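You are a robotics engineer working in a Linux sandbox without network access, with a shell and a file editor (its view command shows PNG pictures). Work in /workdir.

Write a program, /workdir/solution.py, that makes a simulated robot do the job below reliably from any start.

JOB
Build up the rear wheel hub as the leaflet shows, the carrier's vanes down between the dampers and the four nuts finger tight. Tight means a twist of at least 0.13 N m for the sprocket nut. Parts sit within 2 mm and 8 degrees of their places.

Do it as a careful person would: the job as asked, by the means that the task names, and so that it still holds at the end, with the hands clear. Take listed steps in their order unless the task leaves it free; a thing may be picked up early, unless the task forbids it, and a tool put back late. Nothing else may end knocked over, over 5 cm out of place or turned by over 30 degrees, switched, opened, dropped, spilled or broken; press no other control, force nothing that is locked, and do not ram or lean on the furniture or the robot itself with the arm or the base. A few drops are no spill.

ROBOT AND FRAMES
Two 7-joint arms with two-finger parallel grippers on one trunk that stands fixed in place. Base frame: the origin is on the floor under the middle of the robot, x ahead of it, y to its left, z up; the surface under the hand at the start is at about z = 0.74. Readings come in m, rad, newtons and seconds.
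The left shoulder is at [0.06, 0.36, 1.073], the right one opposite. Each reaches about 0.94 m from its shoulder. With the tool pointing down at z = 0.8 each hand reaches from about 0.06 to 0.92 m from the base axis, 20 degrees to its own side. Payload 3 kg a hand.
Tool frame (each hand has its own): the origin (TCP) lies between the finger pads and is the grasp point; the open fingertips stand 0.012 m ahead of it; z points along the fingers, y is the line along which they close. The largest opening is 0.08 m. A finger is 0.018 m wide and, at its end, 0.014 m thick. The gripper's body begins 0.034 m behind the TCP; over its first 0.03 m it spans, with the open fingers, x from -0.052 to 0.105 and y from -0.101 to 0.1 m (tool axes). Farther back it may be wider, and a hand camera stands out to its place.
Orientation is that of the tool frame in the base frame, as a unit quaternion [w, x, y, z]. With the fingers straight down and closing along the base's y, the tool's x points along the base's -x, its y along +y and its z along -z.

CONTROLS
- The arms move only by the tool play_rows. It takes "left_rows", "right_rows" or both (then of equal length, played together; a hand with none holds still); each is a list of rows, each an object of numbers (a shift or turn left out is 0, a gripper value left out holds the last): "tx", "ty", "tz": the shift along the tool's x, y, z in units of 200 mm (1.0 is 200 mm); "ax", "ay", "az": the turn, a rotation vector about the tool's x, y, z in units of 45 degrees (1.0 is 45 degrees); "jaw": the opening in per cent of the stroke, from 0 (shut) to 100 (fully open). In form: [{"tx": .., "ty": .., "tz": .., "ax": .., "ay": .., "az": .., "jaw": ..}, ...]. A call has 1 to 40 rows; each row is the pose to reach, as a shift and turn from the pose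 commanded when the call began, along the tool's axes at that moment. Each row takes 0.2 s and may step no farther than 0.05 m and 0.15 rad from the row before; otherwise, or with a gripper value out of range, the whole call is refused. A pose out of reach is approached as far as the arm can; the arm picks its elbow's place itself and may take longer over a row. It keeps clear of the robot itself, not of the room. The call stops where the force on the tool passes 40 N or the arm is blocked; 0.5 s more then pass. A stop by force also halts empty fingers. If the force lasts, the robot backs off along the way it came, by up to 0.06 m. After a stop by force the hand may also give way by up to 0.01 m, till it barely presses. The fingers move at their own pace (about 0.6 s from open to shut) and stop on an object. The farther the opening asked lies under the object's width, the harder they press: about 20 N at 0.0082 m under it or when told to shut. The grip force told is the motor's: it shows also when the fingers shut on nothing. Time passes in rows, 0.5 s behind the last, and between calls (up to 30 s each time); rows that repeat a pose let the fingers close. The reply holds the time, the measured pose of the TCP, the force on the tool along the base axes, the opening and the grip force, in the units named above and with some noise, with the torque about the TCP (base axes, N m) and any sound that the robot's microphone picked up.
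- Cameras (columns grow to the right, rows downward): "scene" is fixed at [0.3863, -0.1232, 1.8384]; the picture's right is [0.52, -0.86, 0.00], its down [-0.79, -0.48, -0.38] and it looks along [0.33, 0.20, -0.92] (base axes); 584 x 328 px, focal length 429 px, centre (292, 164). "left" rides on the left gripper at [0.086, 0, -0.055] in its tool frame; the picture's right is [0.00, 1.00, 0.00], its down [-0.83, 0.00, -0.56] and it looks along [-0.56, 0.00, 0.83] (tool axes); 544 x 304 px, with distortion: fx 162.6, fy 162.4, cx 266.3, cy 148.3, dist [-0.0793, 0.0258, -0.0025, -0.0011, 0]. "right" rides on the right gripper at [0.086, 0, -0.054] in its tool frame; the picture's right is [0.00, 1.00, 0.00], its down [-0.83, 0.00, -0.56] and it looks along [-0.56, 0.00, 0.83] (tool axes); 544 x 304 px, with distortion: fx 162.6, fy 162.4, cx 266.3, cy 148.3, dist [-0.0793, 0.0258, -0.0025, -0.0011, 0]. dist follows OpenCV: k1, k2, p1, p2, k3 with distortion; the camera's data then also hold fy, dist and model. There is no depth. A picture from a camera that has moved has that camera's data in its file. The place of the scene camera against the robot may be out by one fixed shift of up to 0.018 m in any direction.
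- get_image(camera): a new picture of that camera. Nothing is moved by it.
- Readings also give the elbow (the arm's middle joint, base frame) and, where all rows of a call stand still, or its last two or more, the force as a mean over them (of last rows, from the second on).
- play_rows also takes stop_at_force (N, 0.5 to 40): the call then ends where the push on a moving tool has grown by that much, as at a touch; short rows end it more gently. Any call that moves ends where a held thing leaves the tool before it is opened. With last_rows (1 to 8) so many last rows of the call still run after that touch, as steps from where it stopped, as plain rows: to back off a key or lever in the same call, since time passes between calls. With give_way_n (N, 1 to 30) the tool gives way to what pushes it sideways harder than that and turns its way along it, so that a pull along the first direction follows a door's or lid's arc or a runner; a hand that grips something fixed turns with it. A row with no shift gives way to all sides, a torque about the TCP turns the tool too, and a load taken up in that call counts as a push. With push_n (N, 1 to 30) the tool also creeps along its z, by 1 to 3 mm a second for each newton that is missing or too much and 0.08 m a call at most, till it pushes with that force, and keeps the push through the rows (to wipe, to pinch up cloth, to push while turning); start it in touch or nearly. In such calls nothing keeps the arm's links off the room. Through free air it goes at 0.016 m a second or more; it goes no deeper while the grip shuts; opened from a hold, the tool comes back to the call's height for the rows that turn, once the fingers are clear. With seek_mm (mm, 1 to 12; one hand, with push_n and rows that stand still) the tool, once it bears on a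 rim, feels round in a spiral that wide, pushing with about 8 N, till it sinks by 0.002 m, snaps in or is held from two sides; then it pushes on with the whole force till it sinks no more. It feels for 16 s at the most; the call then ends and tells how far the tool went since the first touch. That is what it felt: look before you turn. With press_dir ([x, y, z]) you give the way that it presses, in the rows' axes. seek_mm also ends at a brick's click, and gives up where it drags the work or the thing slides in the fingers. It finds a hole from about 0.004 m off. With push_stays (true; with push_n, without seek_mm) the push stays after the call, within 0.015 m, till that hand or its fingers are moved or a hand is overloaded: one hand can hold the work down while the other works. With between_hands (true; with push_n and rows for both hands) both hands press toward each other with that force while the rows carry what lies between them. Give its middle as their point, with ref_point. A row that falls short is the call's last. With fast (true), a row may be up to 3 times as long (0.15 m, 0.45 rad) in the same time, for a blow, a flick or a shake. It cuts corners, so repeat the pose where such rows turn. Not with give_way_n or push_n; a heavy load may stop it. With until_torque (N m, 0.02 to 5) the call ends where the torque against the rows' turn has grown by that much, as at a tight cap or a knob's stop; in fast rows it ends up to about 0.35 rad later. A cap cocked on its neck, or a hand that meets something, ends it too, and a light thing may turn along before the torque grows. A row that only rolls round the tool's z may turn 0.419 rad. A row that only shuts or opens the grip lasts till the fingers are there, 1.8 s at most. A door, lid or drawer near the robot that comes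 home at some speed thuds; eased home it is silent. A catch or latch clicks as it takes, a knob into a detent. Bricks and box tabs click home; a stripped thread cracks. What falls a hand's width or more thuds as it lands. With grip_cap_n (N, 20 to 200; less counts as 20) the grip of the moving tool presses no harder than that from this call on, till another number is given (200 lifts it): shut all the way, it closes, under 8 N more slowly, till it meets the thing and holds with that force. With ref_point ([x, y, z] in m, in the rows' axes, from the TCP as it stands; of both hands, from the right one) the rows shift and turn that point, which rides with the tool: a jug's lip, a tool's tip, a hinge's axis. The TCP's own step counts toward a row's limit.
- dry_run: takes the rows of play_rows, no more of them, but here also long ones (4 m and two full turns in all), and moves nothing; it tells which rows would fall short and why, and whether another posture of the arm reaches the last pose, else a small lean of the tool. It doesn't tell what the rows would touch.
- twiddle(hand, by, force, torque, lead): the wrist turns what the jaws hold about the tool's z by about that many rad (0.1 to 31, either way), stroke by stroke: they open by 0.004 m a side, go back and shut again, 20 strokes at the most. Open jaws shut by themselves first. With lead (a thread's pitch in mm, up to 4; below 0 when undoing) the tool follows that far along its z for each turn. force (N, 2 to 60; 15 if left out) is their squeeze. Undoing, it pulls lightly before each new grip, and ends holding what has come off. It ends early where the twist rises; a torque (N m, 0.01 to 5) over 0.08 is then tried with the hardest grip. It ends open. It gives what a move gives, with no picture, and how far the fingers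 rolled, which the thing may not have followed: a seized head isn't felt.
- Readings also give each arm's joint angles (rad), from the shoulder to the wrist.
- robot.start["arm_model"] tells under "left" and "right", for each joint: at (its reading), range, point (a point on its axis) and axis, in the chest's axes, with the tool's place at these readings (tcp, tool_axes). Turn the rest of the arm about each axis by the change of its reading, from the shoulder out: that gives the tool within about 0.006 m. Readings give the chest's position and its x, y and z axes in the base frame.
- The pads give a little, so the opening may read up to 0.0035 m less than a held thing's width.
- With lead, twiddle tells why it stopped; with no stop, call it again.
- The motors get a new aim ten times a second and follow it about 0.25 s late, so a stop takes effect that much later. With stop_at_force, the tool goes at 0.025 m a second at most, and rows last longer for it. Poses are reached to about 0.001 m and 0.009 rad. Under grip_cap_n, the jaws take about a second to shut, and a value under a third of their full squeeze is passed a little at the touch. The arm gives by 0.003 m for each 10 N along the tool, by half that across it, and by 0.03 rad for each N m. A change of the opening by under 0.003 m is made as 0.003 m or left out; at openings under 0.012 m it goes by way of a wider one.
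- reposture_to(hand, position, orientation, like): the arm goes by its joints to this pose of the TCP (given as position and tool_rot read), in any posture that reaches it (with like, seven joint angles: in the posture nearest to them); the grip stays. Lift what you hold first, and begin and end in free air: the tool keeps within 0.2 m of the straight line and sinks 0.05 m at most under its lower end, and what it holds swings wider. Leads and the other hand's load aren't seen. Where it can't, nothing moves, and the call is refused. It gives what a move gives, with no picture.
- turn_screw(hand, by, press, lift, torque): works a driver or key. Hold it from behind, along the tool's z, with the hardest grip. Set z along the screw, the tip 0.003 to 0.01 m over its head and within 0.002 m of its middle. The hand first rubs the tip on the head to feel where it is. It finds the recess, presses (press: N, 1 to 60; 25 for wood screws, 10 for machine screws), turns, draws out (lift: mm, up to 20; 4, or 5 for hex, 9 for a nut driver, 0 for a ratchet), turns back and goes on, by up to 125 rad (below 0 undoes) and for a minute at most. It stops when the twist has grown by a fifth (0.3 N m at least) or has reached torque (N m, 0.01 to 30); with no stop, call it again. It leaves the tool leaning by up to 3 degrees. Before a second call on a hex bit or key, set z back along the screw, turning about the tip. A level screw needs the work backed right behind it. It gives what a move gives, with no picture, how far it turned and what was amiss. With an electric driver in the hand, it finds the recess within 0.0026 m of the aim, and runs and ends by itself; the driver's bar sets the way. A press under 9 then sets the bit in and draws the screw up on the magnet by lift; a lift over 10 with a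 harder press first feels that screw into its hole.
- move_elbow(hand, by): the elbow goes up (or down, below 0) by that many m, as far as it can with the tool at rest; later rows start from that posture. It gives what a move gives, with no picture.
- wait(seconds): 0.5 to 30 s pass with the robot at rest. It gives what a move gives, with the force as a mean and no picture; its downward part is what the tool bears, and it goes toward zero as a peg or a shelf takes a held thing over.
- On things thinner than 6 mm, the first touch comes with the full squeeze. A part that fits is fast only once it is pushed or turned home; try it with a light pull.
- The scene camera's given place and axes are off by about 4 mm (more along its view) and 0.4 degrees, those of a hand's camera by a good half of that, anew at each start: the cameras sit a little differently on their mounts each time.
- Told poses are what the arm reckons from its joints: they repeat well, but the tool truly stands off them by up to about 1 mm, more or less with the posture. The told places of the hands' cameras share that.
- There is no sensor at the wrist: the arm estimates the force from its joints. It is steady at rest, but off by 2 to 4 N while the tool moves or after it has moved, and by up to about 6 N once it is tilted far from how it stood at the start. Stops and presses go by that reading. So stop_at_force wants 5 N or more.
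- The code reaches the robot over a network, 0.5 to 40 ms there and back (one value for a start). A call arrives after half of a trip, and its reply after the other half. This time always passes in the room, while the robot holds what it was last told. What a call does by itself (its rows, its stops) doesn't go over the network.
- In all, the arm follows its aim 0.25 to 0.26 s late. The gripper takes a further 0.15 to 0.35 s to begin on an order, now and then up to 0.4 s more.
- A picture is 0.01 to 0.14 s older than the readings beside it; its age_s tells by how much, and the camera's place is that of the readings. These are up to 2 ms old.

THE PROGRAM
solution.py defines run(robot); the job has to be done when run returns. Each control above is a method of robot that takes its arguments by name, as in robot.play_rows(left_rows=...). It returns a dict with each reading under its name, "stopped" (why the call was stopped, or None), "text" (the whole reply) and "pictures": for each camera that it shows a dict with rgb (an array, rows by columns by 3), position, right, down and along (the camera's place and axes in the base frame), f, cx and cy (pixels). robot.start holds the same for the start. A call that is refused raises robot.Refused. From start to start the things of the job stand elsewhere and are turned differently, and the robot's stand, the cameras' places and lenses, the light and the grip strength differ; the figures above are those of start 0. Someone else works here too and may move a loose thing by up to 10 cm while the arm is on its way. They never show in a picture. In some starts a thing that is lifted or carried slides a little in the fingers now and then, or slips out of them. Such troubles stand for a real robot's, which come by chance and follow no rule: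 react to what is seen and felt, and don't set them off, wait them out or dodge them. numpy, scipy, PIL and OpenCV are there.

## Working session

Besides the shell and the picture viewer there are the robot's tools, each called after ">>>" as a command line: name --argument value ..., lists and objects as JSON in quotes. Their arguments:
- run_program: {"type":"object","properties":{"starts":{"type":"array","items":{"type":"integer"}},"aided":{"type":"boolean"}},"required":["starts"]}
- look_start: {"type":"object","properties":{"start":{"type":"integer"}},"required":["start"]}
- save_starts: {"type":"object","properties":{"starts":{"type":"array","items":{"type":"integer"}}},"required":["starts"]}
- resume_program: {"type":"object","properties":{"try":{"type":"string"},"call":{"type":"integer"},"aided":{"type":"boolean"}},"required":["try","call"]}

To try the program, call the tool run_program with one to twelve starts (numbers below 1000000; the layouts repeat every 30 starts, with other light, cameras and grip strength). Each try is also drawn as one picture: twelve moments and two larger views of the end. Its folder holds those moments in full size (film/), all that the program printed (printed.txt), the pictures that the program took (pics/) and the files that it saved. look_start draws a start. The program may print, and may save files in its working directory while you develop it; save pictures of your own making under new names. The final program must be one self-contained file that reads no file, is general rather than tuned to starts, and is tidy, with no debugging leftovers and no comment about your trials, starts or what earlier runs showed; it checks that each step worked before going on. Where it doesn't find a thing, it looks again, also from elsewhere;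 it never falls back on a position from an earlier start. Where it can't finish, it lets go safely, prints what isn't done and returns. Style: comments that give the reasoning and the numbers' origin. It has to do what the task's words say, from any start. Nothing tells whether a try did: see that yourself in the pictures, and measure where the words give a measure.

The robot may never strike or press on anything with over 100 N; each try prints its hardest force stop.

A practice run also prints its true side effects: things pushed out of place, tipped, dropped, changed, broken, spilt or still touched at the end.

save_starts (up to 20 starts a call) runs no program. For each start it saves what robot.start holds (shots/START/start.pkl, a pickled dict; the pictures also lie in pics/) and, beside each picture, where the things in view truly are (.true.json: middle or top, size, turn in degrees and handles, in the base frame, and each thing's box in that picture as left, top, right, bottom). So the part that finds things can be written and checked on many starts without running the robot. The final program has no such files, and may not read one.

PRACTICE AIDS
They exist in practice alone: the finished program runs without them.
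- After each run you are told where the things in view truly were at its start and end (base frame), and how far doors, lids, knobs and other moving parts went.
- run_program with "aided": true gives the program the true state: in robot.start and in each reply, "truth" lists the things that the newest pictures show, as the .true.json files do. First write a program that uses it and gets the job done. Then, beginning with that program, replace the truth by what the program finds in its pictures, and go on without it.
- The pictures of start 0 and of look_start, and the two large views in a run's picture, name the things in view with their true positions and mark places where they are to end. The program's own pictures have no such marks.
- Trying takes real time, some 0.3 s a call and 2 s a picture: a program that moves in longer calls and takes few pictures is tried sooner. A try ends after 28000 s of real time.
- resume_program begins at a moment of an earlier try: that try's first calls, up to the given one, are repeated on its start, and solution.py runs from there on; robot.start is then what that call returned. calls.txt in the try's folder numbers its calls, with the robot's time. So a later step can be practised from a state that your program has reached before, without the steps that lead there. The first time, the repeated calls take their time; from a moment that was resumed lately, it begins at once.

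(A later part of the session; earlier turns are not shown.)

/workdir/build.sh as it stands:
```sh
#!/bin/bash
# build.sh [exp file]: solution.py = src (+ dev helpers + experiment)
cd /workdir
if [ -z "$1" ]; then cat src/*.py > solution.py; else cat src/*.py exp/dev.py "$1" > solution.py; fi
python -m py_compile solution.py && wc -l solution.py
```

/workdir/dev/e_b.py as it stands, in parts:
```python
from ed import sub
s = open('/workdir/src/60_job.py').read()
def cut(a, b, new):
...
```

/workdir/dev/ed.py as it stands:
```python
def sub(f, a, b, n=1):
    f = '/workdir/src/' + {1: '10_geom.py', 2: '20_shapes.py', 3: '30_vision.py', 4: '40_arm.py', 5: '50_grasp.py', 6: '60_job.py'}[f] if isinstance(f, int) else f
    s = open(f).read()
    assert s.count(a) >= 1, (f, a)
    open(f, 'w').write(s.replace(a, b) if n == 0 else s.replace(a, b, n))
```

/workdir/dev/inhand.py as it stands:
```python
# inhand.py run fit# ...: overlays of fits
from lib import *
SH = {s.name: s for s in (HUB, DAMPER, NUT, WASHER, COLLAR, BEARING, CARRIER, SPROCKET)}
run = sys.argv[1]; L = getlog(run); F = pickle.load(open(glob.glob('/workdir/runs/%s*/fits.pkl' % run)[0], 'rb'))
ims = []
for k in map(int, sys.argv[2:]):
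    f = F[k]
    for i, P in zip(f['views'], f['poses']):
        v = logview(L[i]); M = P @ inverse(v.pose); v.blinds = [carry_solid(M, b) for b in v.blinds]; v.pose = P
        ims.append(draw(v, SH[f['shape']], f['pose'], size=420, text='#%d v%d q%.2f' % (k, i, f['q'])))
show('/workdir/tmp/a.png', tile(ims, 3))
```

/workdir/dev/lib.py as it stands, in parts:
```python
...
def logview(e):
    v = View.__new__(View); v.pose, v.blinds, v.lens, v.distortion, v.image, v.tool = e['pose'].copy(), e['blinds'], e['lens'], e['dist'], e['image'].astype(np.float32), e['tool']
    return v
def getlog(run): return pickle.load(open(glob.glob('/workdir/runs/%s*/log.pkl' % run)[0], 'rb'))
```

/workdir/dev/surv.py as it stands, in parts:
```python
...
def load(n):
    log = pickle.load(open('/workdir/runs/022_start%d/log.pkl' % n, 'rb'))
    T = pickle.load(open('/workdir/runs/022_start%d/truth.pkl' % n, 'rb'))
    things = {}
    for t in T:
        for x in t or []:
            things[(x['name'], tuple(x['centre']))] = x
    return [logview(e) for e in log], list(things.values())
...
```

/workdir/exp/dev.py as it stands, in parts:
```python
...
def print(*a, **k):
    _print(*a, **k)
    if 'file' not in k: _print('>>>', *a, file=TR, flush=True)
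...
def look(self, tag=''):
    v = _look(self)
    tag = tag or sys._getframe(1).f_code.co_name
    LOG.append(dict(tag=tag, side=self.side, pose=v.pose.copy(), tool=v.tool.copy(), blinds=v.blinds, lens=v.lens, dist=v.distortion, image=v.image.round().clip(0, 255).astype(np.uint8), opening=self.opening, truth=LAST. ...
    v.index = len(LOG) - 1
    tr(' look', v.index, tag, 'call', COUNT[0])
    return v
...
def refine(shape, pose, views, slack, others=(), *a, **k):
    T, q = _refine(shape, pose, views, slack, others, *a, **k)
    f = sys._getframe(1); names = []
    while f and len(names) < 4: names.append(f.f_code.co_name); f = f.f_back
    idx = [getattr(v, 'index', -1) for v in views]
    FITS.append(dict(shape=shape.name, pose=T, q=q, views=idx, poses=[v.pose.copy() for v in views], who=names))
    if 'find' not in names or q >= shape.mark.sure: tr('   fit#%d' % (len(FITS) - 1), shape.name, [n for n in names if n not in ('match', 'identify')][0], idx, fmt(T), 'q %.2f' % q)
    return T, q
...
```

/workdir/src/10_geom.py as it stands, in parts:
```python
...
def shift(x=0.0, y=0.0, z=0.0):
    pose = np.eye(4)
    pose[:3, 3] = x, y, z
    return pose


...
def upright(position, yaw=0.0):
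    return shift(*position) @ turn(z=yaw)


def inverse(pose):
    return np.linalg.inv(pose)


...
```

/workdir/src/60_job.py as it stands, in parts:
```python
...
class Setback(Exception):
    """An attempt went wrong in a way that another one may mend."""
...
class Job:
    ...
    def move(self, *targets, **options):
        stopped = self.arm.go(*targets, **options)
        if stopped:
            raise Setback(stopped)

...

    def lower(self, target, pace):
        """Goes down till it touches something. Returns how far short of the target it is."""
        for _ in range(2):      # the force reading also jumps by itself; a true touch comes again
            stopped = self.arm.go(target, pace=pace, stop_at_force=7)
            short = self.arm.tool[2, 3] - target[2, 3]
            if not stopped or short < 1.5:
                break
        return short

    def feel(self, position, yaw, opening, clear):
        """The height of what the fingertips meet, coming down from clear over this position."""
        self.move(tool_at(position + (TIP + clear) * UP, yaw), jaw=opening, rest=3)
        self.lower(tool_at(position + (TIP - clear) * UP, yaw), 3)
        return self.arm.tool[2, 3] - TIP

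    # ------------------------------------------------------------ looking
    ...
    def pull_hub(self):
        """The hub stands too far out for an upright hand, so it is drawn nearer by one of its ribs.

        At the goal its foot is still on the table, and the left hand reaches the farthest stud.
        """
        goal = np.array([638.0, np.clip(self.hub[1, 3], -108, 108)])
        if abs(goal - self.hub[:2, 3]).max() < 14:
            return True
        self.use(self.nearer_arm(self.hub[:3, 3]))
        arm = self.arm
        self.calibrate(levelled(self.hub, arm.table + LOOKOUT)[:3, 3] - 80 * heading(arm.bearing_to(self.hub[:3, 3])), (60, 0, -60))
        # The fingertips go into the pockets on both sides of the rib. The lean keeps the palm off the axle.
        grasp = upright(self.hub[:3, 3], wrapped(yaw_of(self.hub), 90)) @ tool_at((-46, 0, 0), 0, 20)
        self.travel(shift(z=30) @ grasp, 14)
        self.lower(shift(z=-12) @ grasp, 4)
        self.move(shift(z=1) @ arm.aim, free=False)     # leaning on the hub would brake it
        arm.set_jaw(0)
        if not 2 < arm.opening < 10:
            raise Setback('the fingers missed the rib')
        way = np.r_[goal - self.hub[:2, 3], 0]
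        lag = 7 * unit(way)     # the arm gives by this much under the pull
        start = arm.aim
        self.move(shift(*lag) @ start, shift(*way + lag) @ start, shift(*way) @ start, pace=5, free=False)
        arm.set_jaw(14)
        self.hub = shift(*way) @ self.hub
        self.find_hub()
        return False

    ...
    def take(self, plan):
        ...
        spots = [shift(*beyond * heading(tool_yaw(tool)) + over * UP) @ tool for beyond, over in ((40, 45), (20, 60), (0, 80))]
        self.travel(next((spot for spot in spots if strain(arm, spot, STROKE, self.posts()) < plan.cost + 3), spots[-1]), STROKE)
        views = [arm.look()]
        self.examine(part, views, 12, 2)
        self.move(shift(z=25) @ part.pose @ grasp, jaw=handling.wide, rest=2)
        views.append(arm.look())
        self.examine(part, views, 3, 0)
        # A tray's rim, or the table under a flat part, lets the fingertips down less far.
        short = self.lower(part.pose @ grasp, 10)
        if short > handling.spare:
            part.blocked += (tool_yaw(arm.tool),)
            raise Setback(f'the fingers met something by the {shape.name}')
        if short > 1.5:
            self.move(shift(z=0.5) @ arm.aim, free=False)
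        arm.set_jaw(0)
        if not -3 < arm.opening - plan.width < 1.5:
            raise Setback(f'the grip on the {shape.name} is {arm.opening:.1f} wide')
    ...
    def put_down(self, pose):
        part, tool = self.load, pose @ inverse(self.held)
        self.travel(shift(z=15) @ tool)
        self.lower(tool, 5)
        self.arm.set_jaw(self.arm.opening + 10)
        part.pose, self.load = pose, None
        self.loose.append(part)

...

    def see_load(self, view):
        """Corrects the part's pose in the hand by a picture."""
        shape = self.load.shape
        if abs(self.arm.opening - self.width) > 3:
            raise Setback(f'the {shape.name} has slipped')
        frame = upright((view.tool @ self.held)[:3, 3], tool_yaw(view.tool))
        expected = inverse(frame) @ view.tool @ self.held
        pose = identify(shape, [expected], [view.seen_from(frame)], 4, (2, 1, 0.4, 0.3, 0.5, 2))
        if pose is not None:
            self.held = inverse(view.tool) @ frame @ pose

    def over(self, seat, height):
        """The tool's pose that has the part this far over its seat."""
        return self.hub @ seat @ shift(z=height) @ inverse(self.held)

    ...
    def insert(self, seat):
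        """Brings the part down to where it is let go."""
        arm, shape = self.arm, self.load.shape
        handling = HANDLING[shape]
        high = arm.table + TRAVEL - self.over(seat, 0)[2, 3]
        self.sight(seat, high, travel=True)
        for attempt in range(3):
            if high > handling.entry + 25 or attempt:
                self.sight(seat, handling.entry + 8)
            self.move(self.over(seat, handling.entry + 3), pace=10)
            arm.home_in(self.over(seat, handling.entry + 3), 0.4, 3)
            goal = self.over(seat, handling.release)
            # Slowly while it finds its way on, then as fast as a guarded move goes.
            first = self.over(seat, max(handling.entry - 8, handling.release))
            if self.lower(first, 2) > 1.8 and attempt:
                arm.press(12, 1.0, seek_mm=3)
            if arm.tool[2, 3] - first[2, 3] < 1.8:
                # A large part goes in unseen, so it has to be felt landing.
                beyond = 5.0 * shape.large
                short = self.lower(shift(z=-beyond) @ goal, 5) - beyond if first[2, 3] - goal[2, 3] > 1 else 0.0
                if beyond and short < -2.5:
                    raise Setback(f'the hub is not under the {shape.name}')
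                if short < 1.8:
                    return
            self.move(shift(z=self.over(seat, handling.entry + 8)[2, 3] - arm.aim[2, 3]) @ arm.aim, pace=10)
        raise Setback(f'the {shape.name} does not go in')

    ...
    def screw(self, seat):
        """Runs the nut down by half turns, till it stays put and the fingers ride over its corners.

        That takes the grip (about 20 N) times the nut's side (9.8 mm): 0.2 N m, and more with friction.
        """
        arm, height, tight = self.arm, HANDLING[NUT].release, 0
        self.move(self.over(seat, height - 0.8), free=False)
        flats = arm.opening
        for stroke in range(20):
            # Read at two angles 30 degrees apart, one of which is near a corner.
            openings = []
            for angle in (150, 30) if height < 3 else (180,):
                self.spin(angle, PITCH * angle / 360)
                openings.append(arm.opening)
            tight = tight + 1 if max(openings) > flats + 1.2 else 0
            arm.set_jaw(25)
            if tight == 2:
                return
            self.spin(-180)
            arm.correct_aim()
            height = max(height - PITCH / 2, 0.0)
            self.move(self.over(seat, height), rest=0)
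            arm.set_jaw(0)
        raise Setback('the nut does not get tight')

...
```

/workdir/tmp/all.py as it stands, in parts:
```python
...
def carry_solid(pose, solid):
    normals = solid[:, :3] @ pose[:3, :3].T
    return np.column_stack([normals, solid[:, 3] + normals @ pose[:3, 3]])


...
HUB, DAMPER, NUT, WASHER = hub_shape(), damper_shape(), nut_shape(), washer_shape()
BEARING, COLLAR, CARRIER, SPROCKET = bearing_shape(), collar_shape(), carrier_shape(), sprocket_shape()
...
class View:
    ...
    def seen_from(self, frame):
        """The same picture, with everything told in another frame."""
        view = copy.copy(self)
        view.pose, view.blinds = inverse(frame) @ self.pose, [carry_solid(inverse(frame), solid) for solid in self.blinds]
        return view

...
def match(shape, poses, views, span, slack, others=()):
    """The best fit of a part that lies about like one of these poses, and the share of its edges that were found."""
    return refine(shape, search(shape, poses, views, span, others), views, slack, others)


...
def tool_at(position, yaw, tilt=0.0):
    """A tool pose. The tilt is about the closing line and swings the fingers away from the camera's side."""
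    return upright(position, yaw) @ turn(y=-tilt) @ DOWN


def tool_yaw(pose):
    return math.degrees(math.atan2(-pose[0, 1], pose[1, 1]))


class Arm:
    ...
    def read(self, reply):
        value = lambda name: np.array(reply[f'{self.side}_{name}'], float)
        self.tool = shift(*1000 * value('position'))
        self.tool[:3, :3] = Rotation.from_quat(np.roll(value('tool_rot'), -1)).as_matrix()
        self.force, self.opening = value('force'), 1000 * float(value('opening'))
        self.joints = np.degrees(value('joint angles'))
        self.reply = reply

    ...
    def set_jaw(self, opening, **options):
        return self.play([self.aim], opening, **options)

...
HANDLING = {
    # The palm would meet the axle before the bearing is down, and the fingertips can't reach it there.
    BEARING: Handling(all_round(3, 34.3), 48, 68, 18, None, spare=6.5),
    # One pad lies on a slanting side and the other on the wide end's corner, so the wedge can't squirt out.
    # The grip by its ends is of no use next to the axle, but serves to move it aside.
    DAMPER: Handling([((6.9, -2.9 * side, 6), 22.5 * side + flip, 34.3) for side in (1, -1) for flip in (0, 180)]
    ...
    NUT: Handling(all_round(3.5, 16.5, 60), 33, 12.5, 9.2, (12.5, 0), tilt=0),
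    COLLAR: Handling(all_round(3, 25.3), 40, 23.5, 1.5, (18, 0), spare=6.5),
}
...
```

```bash
cd /workdir && grep -E 'see_load \[(83|87|88|91)\]' runs/026_start36/trace.txt; awk '/look 86 take/{f=1} f' runs/026_start36/trace.txt | head -42 | cut -c1-170; cd dev; python inhand.py 026_start36 $(grep -E 'see_load \[(83|84|87|88|91|92)\]' ../runs/026_start36/trace.txt | sed 's/.*fit#\([0-9]*\).*/\1/')
```

```text
   fit#377 nut see_load [83] [0.96 0.07 0.08] yaw 0.02 lean [ 0.17 -0.07] q 0.85
   fit#385 nut see_load [87] [-0.85  0.01 -0.29] yaw 59.93 lean [ 0.03 -0.17] q 0.53
   fit#387 nut see_load [88] [-1.69 -0.31 -0.14] yaw 60.34 lean [ 0.01 -0.13] q 0.50
   fit#393 nut see_load [91] [-0.14 -0.02 -0.01] yaw -0.10 lean [-0.    0.11] q 0.87
 look 86 take call 509
   fit#383 nut examine [85, 86] [769.36 206.41 755.15] yaw 4.25 lean [ 0.01 -0.01] q 0.98
   fit#384 nut examine [85, 86] [769.48 206.2  754.73] yaw 4.23 lean [0. 0.] q 0.98
  l c510 t791.1 n4 [769.  205.6 758.6] y-55.4 err [-0.4 -0.8 -0. ] F [-0.1 -0.4  0.9] op 33.4/0 {'stop_at_force': 7}  
   lower -> -0.05
  l c511 t792.2 n1 [769.1 205.9 758.6] y-55.8 err [-0.1 -0.2 -0. ] F [-0.5  0.5 -0.9] op 16.7/22   
  l c512 t793.4 n3 [769.2 206.6 783.5] y-55.8 err [-0.   0.5 -0.1] F [ 0.3  0.6 -2.7] op 16.7/22   
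  l c513 t794.9 n5 [769.6 205.6 926.1] y-55.7 err [ 0.4 -0.5 -0.6] F [-1.4  0.2 -1.5] op 16.7/22   
  l c514 t798.4 n15 [639.1  15.7 926.4] y35.6 err [-0.2 -0.1 -0.3] F [-0.1  1.4 -1.2] op 16.7/22   
 look 87 sight call 515
   fit#385 nut see_load [87] [-0.85  0.01 -0.29] yaw 59.93 lean [ 0.03 -0.17] q 0.53
   fit#386 sprocket see_hub [87] [644.1  -37.76 829.07] yaw 4.93 lean [-0.01  0.03] q 0.85
  l c516 t799.8 n3 [639.3  16.3 867.2] y35.2 err [-0.4  0.  -0.2] F [-0.2 -0.7  0.2] op 16.7/22   
 look 88 sight call 517
   fit#387 nut see_load [88] [-1.69 -0.31 -0.14] yaw 60.34 lean [ 0.01 -0.13] q 0.50
   fit#388 sprocket see_hub [88] [644.19 -38.03 829.23] yaw 4.72 lean [-0.29 -0.  ] q 0.84
  l c518 t800.9 n2 [640.4  16.4 862.5] y34.7 err [0.3 0.4 0.1] F [0.1 1.3 0.5] op 16.7/22   
  l c519 t801.6 n1 [639.4  15.3 862.3] y34.7 err [-0.5 -0.5  0. ] F [ 1.6  1.5 -0.6] op 16.7/22   
  l c520 t802.3 n1 [641.1  16.5 862.4] y34.7 err [ 0.6 -0.1  0.1] F [ 0.4  0.8 -1. ] op 16.7/22   
  l c521 t803.0 n1 [640.   15.9 862.4] y34.7 err [ 0.5 -0.2  0.1] F [-0.2  1.  -1. ] op 16.7/23   
  l c522 t804.6 n5 [639.7  15.7 857.3] y34.7 err [-0.4 -0.3  1.2] F [-0.8 -0.1 -0.2] op 16.7/22 {'stop_at_force': 7} stopped in row 5 (left hand): the force on the tool c
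   lower -> 1.24
  l c523 t805.5 n2 [639.7  15.7 857.3] y34.7 err [-0.4 -0.3  2. ] F [-2.   0.9  3.6] op 16.7/22   
  l c524 t807.6 n8 [639.5  15.6 856.6] y-145.4 err [-0.6 -0.4  2.1] F [-2.2 -1.6  3.7] op 16.7/22   
  l c525 t809.6 n1 [639.4  15.5 856.6] y-145.4 err [-0.7 -0.5  2.1] F [ 0.4 -0.2 -0.3] op 24.7/0   
  l c526 t811.8 n8 [640.1  16.1 854.7] y35.2 err [0.  0.1 0.2] F [ 0.4  1.2 -1.3] op 24.7/0   
  l c527 t812.5 n1 [639.8  15.8 854.5] y34.6 err [-0.3 -0.2 -0.8] F [-0.6  0.2 -1.4] op 24.7/0   
  l c528 t813.6 n1 [639.8  15.7 854.5] y34.1 err [-0.3 -0.3 -0.8] F [-0.4  0.  -0.8] op 16.7/22   
  l c529 t815.7 n8 [639.2  15.4 853.8] y-146.4 err [-0.9 -0.6 -0.8] F [-1.7 -1.6 -0.9] op 16.7/23   
  l c530 t817.1 n1 [640.   16.4 854.1] y-145.8 err [-0.1  0.4 -0.5] F [-0.5 -0.6 -1.5] op 24.7/0   
  l c531 t819.2 n8 [640.2  16.6 854.6] y34.7 err [0.1 0.6 0. ] F [0.3 0.4 0.3] op 24.7/0   
  l c532 t819.9 n1 [640.2  16.5 854.5] y34.1 err [ 0.1  0.5 -0.1] F [ 0.   0.4 -0.4] op 24.7/0   
  l c533 t821.0 n1 [640.4  15.6 854.6] y34.1 err [ 0.3 -0.4  0. ] F [-0.9  0.7 -0.1] op 16.7/22   
  l c534 t823.1 n8 [639.1  14.8 854. ] y-146.1 err [-1.  -1.2  0.2] F [-2.4  0.2  2.2] op 16.7/22   
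  l c535 t824.3 n1 [639.9  16.  853.9] y-145.4 err [-0.2 -0.   0.1] F [-0.8  1.3  0. ] op 24.7/0   
  l c536 t826.4 n8 [639.8  15.9 853. ] y35.0 err [-0.3 -0.1 -0.8] F [-0.4 -1.4 -1. ] op 24.7/0   
  l c537 t827.1 n1 [639.9  15.8 853.7] y34.4 err [-0.2 -0.2 -0.1] F [ 0.1  1.  -1. ] op 24.7/0   
  l c538 t828.2 n1 [639.9  15.7 853.7] y34.3 err [-0.2 -0.3 -0.1] F [ 0.3  0.8 -1.3] op 16.7/22   
  l c539 t830.3 n8 [639.   15.1 852.9] y-146.2 err [-1.1 -0.9 -0.2] F [-2.4 -1.4 -1.6] op 16.7/22   
  l c540 t831.7 n1 [639.9  16.3 853.1] y-145.6 err [-0.2  0.3  0. ] F [-0.1  0.3 -2.1] op 24.7/0   
  l c541 t833.9 n8 [640.8  15.6 853.6] y34.6 err [ 0.7 -0.4  0.5] F [-0.7 -0.6 -0.5] op 24.7/0   
  l c542 t834.6 n1 [639.6  15.8 853.3] y34.3 err [-0.5 -0.2  0.2] F [-0.6  0.5 -0.6] op 24.7/0   
```

View /workdir/tmp/a.png

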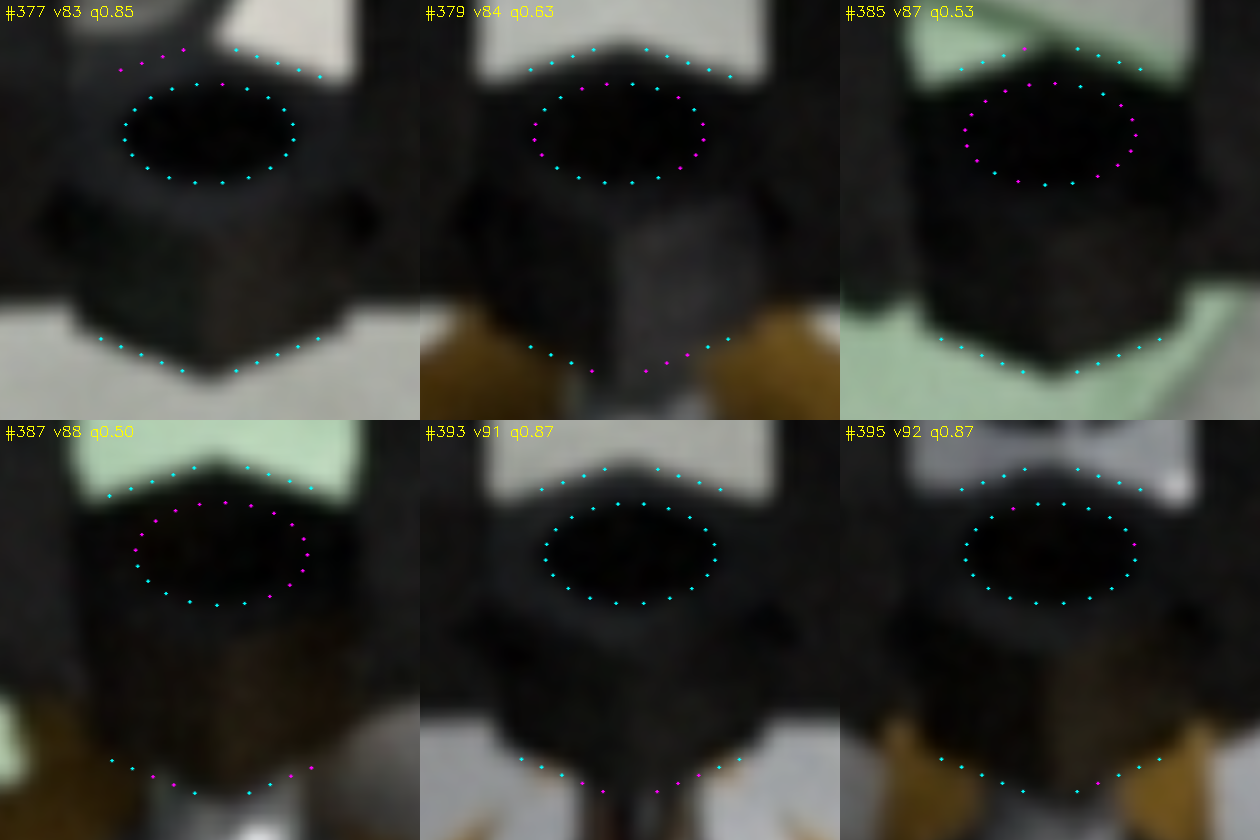

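```bash
cd /workdir/dev && cat > t14.py <<'EOF'
from lib import *
SH = {s.name: s for s in (HUB, DAMPER, NUT, WASHER, COLLAR, BEARING, CARRIER, SPROCKET)}
R = {}
for run in ('025_start0', '025_start5', '025_start6', '026_start36', '026_start38', '026_start50', '026_start52'):
    L = getlog(run); F = pickle.load(open('/workdir/runs/%s/fits.pkl' % run, 'rb')); last = None
    for f in F:
        if 'examine' in f['who']: last = 'ex'
        if 'see_load' in f['who'] and last == 'ex' and f['shape'] in ('washer', 'nut', 'bearing', 'collar', 'damper'):
            last = None; i, P = f['views'][0], f['poses'][0]
            v = logview(L[i]); M = P @ inverse(v.pose); v.blinds = [carry_solid(M, b) for b in v.blinds]; v.pose = P
            T, q = refine(SH[f['shape']], f['pose'], [v], (9, 1, 9, .1, .1, .1), reaches=(2, 1.5, 1.5, 1.2, 1.2, 1.2))
            R.setdefault(f['shape'], []).append((run, f['pose'][0, 3] + 1.43 * f['pose'][2, 3], T[0, 3], T[2, 3], q))
for n, X in R.items():
    A = np.array([x[1:] for x in X]); runs = np.array([x[0] for x in X])
    B = A.copy()
    for r in set(runs): B[runs == r] -= B[runs == r].mean(0)
    print(n, len(A), 'mean', A.mean(0).round(2), 'sd', A.std(0).round(2), 'within-run sd', B.std(0).round(2), 'slope x,z on apparent', (B[:, 0] @ B[:, 1:3] / max(1e-9, B[:, 0] @ B[:, 0])).round(2))
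EOF
python t14.py
```

```text
bearing 7 mean [ 0.24  0.28 -0.03  0.88] sd [0.29 0.3  0.27 0.07] within-run sd [0. 0. 0. 0.] slope x,z on apparent [0. 0.]
damper 58 mean [-0.05  0.62 -0.54  0.74] sd [0.44 0.42 0.41 0.12] within-run sd [0.35 0.39 0.38 0.11] slope x,z on apparent [0.43 0.49]
washer 26 mean [ 0.36  0.83 -0.21  0.83] sd [0.51 1.14 0.5  0.08] within-run sd [0.39 0.81 0.42 0.07] slope x,z on apparent [0.67 0.22]
nut 24 mean [0.24 0.19 0.03 0.93] sd [0.54 0.61 0.55 0.08] within-run sd [0.49 0.46 0.49 0.06] slope x,z on apparent [0.04 0.73]
collar 9 mean [ 0.91 -0.45  1.18  0.75] sd [0.48 0.64 0.71 0.07] within-run sd [0.18 0.5  0.45 0.04] slope x,z on apparent [-0.84  1.11]
```

```bash
cd /workdir && awk '/look 102 /{f=1} f' runs/026_start38/trace.txt | head -24 | cut -c1-150; echo;  awk '/look 72 /{f=1} f' runs/026_start50/trace.txt | head -20 | cut -c1-150; echo; awk '/look 102 /{f=1} f' runs/026_start50/trace.txt | head -22 | cut -c1-150
```

```text
 look 102 sight call 810
   fit#456 collar see_load [102] [-0.22 -0.13  0.42] yaw -0.00 lean [-0.52 -0.14] q 0.75
   fit#457 sprocket see_hub [102] [ 640.78 -111.02  830.45] yaw 92.61 lean [-0.12 -0.13] q 0.81
  r c811 t1280.6 n3 [ 640.7 -110.8  893.5] y17.4 err [-0.3 -0.   0.4] F [0.6 0.  0.6] op 25.2/26   ['stops so far: 1, the hardest at 40 N']
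 look 103 sight call 812
   fit#458 collar see_load [103] [-0.35  0.08  0.14] yaw -0.01 lean [-0.4  -0.08] q 0.90
   fit#459 sprocket see_hub [103] [ 640.83 -111.11  830.61] yaw 92.71 lean [-0.09  0.02] q 0.69
  r c813 t1281.7 n2 [ 641.6 -110.3  888.1] y18.1 err [0.2 0.6 0.2] F [-0.4 -1.4 -1. ] op 25.2/26   ['stops so far: 1, the hardest at 40 N']
  r c814 t1282.4 n1 [ 641.6 -111.7  887.8] y17.4 err [ 0.3 -0.4 -0. ] F [-0.3 -0.6 -0.5] op 25.2/26   ['stops so far: 1, the hardest at 40 N']
  r c815 t1283.1 n1 [ 641.4 -110.5  887.9] y17.9 err [ 0.3 -0.  -0. ] F [-0.1 -0.1 -0.2] op 25.2/26   ['stops so far: 1, the hardest at 40 N']
  r c816 t1285.0 n7 [ 641.  -111.2  876.5] y17.9 err [-0.4 -0.3 -0.4] F [-1.2 -0.8  0.7] op 25.2/26 {'stop_at_force': 7}  ['stops so far: 1, the harde
   lower -> -0.43
  r c817 t1286.2 n4 [ 640.7 -111.4  871.2] y17.9 err [-0.7 -0.5  8.3] F [-3.1 -0.3 -1.1] op 25.2/26 {'stop_at_force': 7} stopped in row 3 (right hand)
  r c818 t1287.2 n3 [ 640.7 -111.4  870.8] y17.4 err [-0.7 -0.5  7.9] F [-1.  -0.4 -0.7] op 25.2/26 {'stop_at_force': 7} stopped in row 3 (right hand)
   lower -> 7.87
  r c819 t1288.5 n4 [ 640.7 -111.2  892.9] y17.4 err [ 0.   0.2 -0. ] F [ 0.5 -0.5  0.2] op 25.2/26   ['stops so far: 1, the hardest at 40 N']
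  r c820 t1289.5 n2 [ 641.6 -111.   892.7] y17.9 err [ 0.2 -0.1 -0.2] F [ 0.  -0.6 -0.6] op 25.2/26   ['stops so far: 1, the hardest at 40 N']
 look 104 sight call 821
   fit#460 collar see_load [104] [ 0.09 -0.09 -0.14] yaw 0.01 lean [ 0.16 -0.04] q 0.79
   fit#461 sprocket see_hub [104] [ 640.69 -111.09  830.47] yaw 92.74 lean [-0.05  0.01] q 0.65
  r c822 t1290.6 n2 [ 641.9 -111.   888.5] y17.9 err [ 0.8 -0.2  0.4] F [ 1.  -0.1  0.5] op 25.2/26   ['stops so far: 1, the hardest at 40 N']
  r c823 t1291.3 n1 [ 640.5 -110.5  888.3] y17.4 err [-0.1  0.2  0.5] F [ 0.1 -1.3 -0.8] op 25.2/26   ['stops so far: 1, the hardest at 40 N']
  r c824 t1292.0 n1 [ 640.7 -111.7  887.4] y17.9 err [-0.5 -0.7 -0.2] F [ 0.7  0.1 -0.4] op 25.2/26   ['stops so far: 1, the hardest at 40 N']
  r c825 t1292.7 n1 [ 641.5 -110.2  888. ] y17.9 err [-0.2 -0.1 -0.2] F [0.9 0.  0.4] op 25.2/27   ['stops so far: 1, the hardest at 40 N']

 look 72 sight call 359
   fit#373 washer see_load [72] [ 0.   -0.06 -0.01] yaw 14.99 lean [-0.17 -0.03] q 0.79
   fit#374 sprocket see_hub [72] [ 647.89 -104.88  830.1 ] yaw 86.06 lean [-0.13  0.35] q 0.84
  l c360 t615.9 n2 [652.4 -50.8 858. ] y-34.2 err [0.6 0.3 0. ] F [ 1.4 -0.3  0. ] op 19.5/42   ['stops so far: 1, the hardest at 40 N']
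  l c361 t616.6 n1 [651.9 -52.1 858. ] y-33.7 err [ 0.5 -0.8  0. ] F [ 1.5  0.1 -0.4] op 19.5/42   ['stops so far: 1, the hardest at 40 N']
  l c362 t617.4 n1 [651.4 -50.6 858. ] y-33.7 err [ 0.1 -0.3  0. ] F [ 1.2 -0.9 -0.8] op 19.5/42   ['stops so far: 1, the hardest at 40 N']
  l c363 t618.1 n1 [651.9 -51.3 857.7] y-34.3 err [ 0.2 -0.5 -0.3] F [ 0.3 -1.2 -0.8] op 19.5/42   ['stops so far: 1, the hardest at 40 N']
  l c364 t619.5 n7 [651.6 -51.3 855.6] y-33.9 err [-0.2 -0.2  8.6] F [ 0.4 -1.3 -0.5] op 19.5/42 {'stop_at_force': 7} stopped in row 5 (left hand): th
  l c365 t620.9 n6 [651.6 -51.4 855.4] y-33.9 err [-0.2 -0.3  8.4] F [ 0.4 -1.2 -0.3] op 19.5/42 {'stop_at_force': 7} stopped in row 4 (left hand): th
   lower -> 8.40
  l c366 t621.8 n2 [651.7 -51.2 862.6] y-33.9 err [ 0.1  0.2 -0.4] F [ 0.5 -1.9 -1.4] op 19.5/42   ['stops so far: 1, the hardest at 40 N']
  l c367 t622.7 n2 [652.  -51.2 862.9] y-33.9 err [ 0.2 -0.1 -0.1] F [ 0.7 -2.1 -1. ] op 19.5/42   ['stops so far: 1, the hardest at 40 N']
 look 73 sight call 368
   fit#375 washer see_load [73] [ 0.59 -0.04 -0.17] yaw 14.98 lean [0.08 0.15] q 0.71
   fit#376 sprocket see_hub [73] [ 648.01 -104.79  829.94] yaw 85.89 lean [-0.2   0.27] q 0.87
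  l c369 t623.8 n2 [651.6 -50.3 858.2] y-34.4 err [-0.   0.3  0. ] F [ 0.7 -2.3 -0.4] op 19.5/42   ['stops so far: 1, the hardest at 40 N']
  l c370 t625.8 n7 [651.5 -51.1 847.4] y-34.4 err [-0.1 -0.5  0.2] F [ 0.1 -0.6  1.2] op 19.5/42 {'stop_at_force': 7}  ['stops so far: 1, the hardest 
   lower -> 0.23
  l c371 t626.7 n2 [651.5 -51.3 846.3] y-34.4 err [-0.1 -0.7  0.3] F [-0.3 -0.4  1.3] op 19.5/42 {'stop_at_force': 7}  ['stops so far: 1, the hardest 
   lower -> 0.33

 look 102 sight call 807
   fit#442 collar see_load [102] [-0.24  0.03  0.03] yaw -0.05 lean [-0.09 -0.19] q 0.85
   fit#443 sprocket see_hub [102] [ 646.81 -104.95  829.39] yaw 84.26 lean [-0.03 -0.  ] q 0.69
  r c808 t1239.9 n2 [ 647.3 -104.8  887.2] y24.2 err [-0.4 -0.1  0.3] F [-0.9  1.1  1.6] op 24.9/43   ['stops so far: 1, the hardest at 40 N']
  r c809 t1240.6 n1 [ 648.2 -104.9  887.4] y24.6 err [ 0.2 -0.3  0.7] F [-0.1  2.   0.7] op 24.9/42   ['stops so far: 1, the hardest at 40 N']
  r c810 t1241.3 n1 [ 648.  -104.7  886.1] y24.0 err [ 0.5 -0.3 -0.1] F [-0.1  0.9  0.5] op 24.9/43   ['stops so far: 1, the hardest at 40 N']
  r c811 t1243.0 n7 [ 648.  -104.7  880.9] y24.1 err [ 0.3 -0.   5. ] F [-0.5  2.1  1.3] op 24.9/41 {'stop_at_force': 7} stopped in row 6 (right hand)
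  r c812 t1244.3 n4 [ 647.3 -105.3  876.7] y24.6 err [-0.4 -0.6  0.8] F [-1.6 -1.   2.7] op 24.9/42 {'stop_at_force': 7}  ['stops so far: 1, the harde
   lower -> 0.81
  r c813 t1245.5 n4 [ 647.  -105.3  869.5] y24.6 err [-0.7 -0.6  7.6] F [-3.5  0.1 -1.5] op 24.9/42 {'stop_at_force': 7} stopped in row 3 (right hand)
  r c814 t1246.5 n3 [ 647.3 -105.1  869.4] y24.6 err [-0.4 -0.4  7.5] F [-0.9  2.2  0.4] op 24.6/42 {'stop_at_force': 7} stopped in row 3 (right hand)
   lower -> 7.51
  r c815 t1247.9 n4 [ 647.  -105.1  892.1] y24.6 err [-0.3  0.   0.2] F [1.5 1.7 0.6] op 24.6/42   ['stops so far: 1, the hardest at 40 N']
  r c816 t1248.8 n2 [ 647.9 -104.7  892.2] y24.6 err [ 0.2 -0.   0.3] F [0.6 1.8 0.5] op 24.6/42   ['stops so far: 1, the hardest at 40 N']
 look 103 sight call 817
   fit#444 collar see_load [103] [-0.05 -0.02 -0.29] yaw -0.04 lean [ 0.43 -0.26] q 0.78
   fit#445 sprocket see_hub [103] [ 646.76 -105.05  829.61] yaw 84.04 lean [-0.04  0.04] q 0.71
  r c818 t1249.9 n2 [ 647.6 -104.7  887.1] y24.1 err [-0.1  0.1 -0.1] F [0.7 3.3 0.4] op 24.6/42   ['stops so far: 1, the hardest at 40 N']
  r c819 t1251.8 n7 [ 647.4 -105.1  875.8] y24.1 err [-0.3 -0.3 -0.4] F [0.2 1.6 0.8] op 24.6/42 {'stop_at_force': 7}  ['stops so far: 1, the hardest 
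   lower -> -0.38
  r c820 t1253.1 n4 [ 647.3 -105.1  862.1] y24.1 err [-0.4 -0.3 -0.1] F [-1.7  0.1 -2.3] op 24.6/42 {'stop_at_force': 7}  ['stops so far: 1, the harde
   lower -> -0.08
```

```bash
cd /workdir && grep -B14 -A8 '>>> Trying again to fit a damper' runs/026_start38/trace.txt | cut -c1-150; grep -E 'damper find' runs/026_start38/trace.txt | cut -c1-100
```

```text
   feel -> -0.20
== fit damper [-41.  17.   9.] call 227 real 354 loose hub0 bea0 dam2 car1 spr1 was4 nut4 col1
  l c228 t442.4 n3 [ 626.1 -152.3  902. ] y47.1 err [-0.1  0.4  0.2] F [-0.9  2.  -0.9] op 0.0/18   ['stops so far: 1, the hardest at 40 N']
  l c229 t447.1 n21 [651.9  72.8 902.8] y-116.2 err [-0.5  0.1  1. ] F [-0.3 -1.6  0.1] op 79.9/0   ['stops so far: 1, the hardest at 40 N']
  l c230 t451.0 n17 [666.1 201.8 819.6] y150.6 err [-1.3  0.3  0.7] F [0.6 0.  1. ] op 79.9/0   ['stops so far: 1, the hardest at 40 N']
 look 49 take call 231
   fit#338 damper examine [49] [702.59 189.37 767.8 ] yaw -7.01 lean [0. 0.] q 0.00
   fit#339 damper examine [49] [704.14 190.54 763.8 ] yaw 2.09 lean [0. 0.] q 0.00
  l c232 t452.4 n3 [666.6 202.5 901.8] y150.7 err [0.4 0.7 0. ] F [-0.1  0.1  0.2] op 79.9/0   ['stops so far: 1, the hardest at 40 N']
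  l c233 t457.2 n21 [673.1 185.3 902.1] y-46.2 err [0.1 0.6 0.1] F [-1.3  1.1  0.2] op 79.9/0   ['stops so far: 1, the hardest at 40 N']
  l c234 t459.5 n9 [674.9 180.4 902.2] y-0.0 err [-0.1  0.6  0.2] F [-2.2 -0.6 -0.4] op 79.9/0   ['stops so far: 1, the hardest at 40 N']
 look 50 look_from call 235
   fit#340 damper find [50] [695.1  111.17 766.68] yaw 6.65 lean [-0.01  0.  ] q 1.00
   fit#341 damper find [50] [688.26 250.97 768.28] yaw 5.90 lean [-0.02  0.01] q 1.00
>>> Trying again to fit a damper: the damper is not where it was
  l c236 t461.7 n1 [674.8 180.5 902.2] y-0.0 err [-0.1  0.4  0.1] F [-2.1 -0.7 -0.4] op 79.9/0   ['stops so far: 1, the hardest at 40 N']
  l c237 t462.6 n2 [674.8 180.4 902.2] y-0.0 err [-0.1  0.3  0.1] F [-2.2 -0.6 -0.3] op 79.9/0   ['stops so far: 1, the hardest at 40 N']
== fit damper [-41.  17.   9.] call 237 real 367 loose hub0 bea0 dam2 car1 spr1 was4 nut4 col1
  l c238 t467.3 n20 [660.5 248.9 902. ] y-157.2 err [0.3 0.1 0.1] F [-1.4  0.9  0.7] op 79.9/0   ['stops so far: 1, the hardest at 40 N']
  l c239 t469.8 n10 [656.6 266.  818.8] y163.4 err [ 0.1  0.  -0.5] F [ 0.  -0.1  0.8] op 79.9/0   ['stops so far: 1, the hardest at 40 N']
 look 51 take call 240
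   fit#349 damper examine [51] [688.51 250.46 768.16] yaw 6.31 lean [ 0.02 -0.01] q 1.00
   fit#350 damper examine [51] [688.16 250.56 767.33] yaw 5.98 lean [-0.08 -0.04] q 1.00
   fit#38 damper find [12] [694.67  43.1  767.44] yaw -2.90 lean [ 0.01 -0.02] q 1.00
   fit#39 damper find [12] [626.57  43.48 767.35] yaw -2.51 lean [ 0.02 -0.  ] q 1.00
   fit#40 damper find [12] [695.19 111.32 767.03] yaw 6.77 lean [-0.02  0.02] q 1.00
   fit#41 damper find [12] [626.76 111.87 768.06] yaw 6.50 lean [ 0.05 -0.  ] q 1.00
   fit#42 damper find [12] [694.99 179.76 767.94] yaw -7.01 lean [-0.01  0.02] q 0.99
   fit#43 damper find [12] [695.17 247.65 768.43] yaw -0.23 lean [ 0.01 -0.  ] q 1.00
   fit#44 damper find [12] [626.88 179.82 769.51] yaw -6.22 lean [ 0.01 -0.01] q 1.00
   fit#45 damper find [12] [611.62 263.71 769.58] yaw 169.17 lean [-0.02  0.01] q 1.00
   fit#94 damper find [13] [694.61  44.19 768.34] yaw -2.68 lean [-0.01  0.02] q 1.00
   fit#95 damper find [13] [694.85 112.04 768.41] yaw 6.87 lean [0.03 0.02] q 1.00
   fit#96 damper find [13] [695.17 179.93 769.46] yaw -6.23 lean [0.   0.01] q 0.94
   fit#97 damper find [13] [695.46 247.71 768.93] yaw -0.10 lean [-0.   -0.02] q 1.00
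   fit#340 damper find [50] [695.1  111.17 766.68] yaw 6.65 lean [-0.01  0.  ] q 1.00
   fit#341 damper find [50] [688.26 250.97 768.28] yaw 5.90 lean [-0.02  0.01] q 1.00
```

```bash
cd /workdir/dev && cat > e_c.py <<'EOF'
from ed import sub
s = open('/workdir/src/60_job.py').read()
def cut(a, b, new):
    global s
    i = s.index(a); j = s.index(b, i)
    s = s[:i] + new + s[j:]
def rep(a, b):
    global s
    assert s.count(a) == 1, (s.count(a), a)
    s = s.replace(a, b)
rep("def lower(self, target, pace):", "def lower(self, target, pace=3.0):")
rep("yaw), 3)\n        return self.arm.tool", "yaw))\n        return self.arm.tool")
rep("self.lower(shift(z=-12) @ grasp, 4)", "self.lower(shift(z=-12) @ grasp, 2)")
rep("@ start, pace=5, free=False)", "@ start, pace=2.5, free=False)")
rep("short = self.lower(part.pose @ grasp, 10)", "short = self.lower(part.pose @ grasp)")
rep("self.lower(tool, 5)", "self.lower(tool)")
rep("self.lower(shift(z=-beyond) @ goal, 5)", "self.lower(shift(z=-beyond) @ goal)")
rep('''arm.opening
        self.move(shift(z=25) @ arm.aim, pace=10, rest=0)
''', '''arm.opening
        self.see_load(arm.look(), lifted=False)
        self.move(shift(z=25) @ arm.aim, pace=10, rest=0)
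''')
cut("    def see_load(", "    def over(", '''    def see_load(self, view, lifted=True):
        """Corrects the part's pose in the hand by a picture.

        One picture can't tell a shift toward the camera from a drop. So the place along the pads is
        settled before the part is lifted, and what changes after that is taken for a slide downward.
        """
        shape = self.load.shape
        if abs(self.arm.opening - self.width) > 3:
            raise Setback(f'the {shape.name} has slipped')
        frame = upright((view.tool @ self.held)[:3, 3], tool_yaw(view.tool))
        drops, level, down = (range(-2, 9), 0.05, 3) if lifted else ([0], 0.4, 0.3)
        spin = 2 if shape.large else 0.02       # the pads square a part with flat sides
        poses = [shift(z=-drop) @ inverse(frame) @ view.tool @ self.held for drop in drops]
        pose, share = match(shape, poses, [view.seen_from(frame)], 0, (level, level, down, 0.1, 0.3, spin))
        if share > 0.4:     # a dark part shows few of its edges between the dark fingers
            self.held = inverse(view.tool) @ frame @ pose

''')
rep('''        flats = arm.opening
''', '''        flats, grasp = arm.opening, tool_at(HANDLING[NUT].grips[0][0], tool_yaw(inverse(self.held)))
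''')
rep("self.move(self.over(seat, height), rest=0)\n            arm.set_jaw(0)", "self.move(self.hub @ seat @ shift(z=height) @ grasp, rest=0)\n            arm.set_jaw(0)")
open('/workdir/src/60_job.py', 'w').write(s)
sub(5, "40, 23.5, 1.5, (18, 0)", "40, 23.5, 10, (18, 0)")
EOF
python e_c.py && cd .. && ./build.sh exp/none.py
```

```text
1420 solution.py
```

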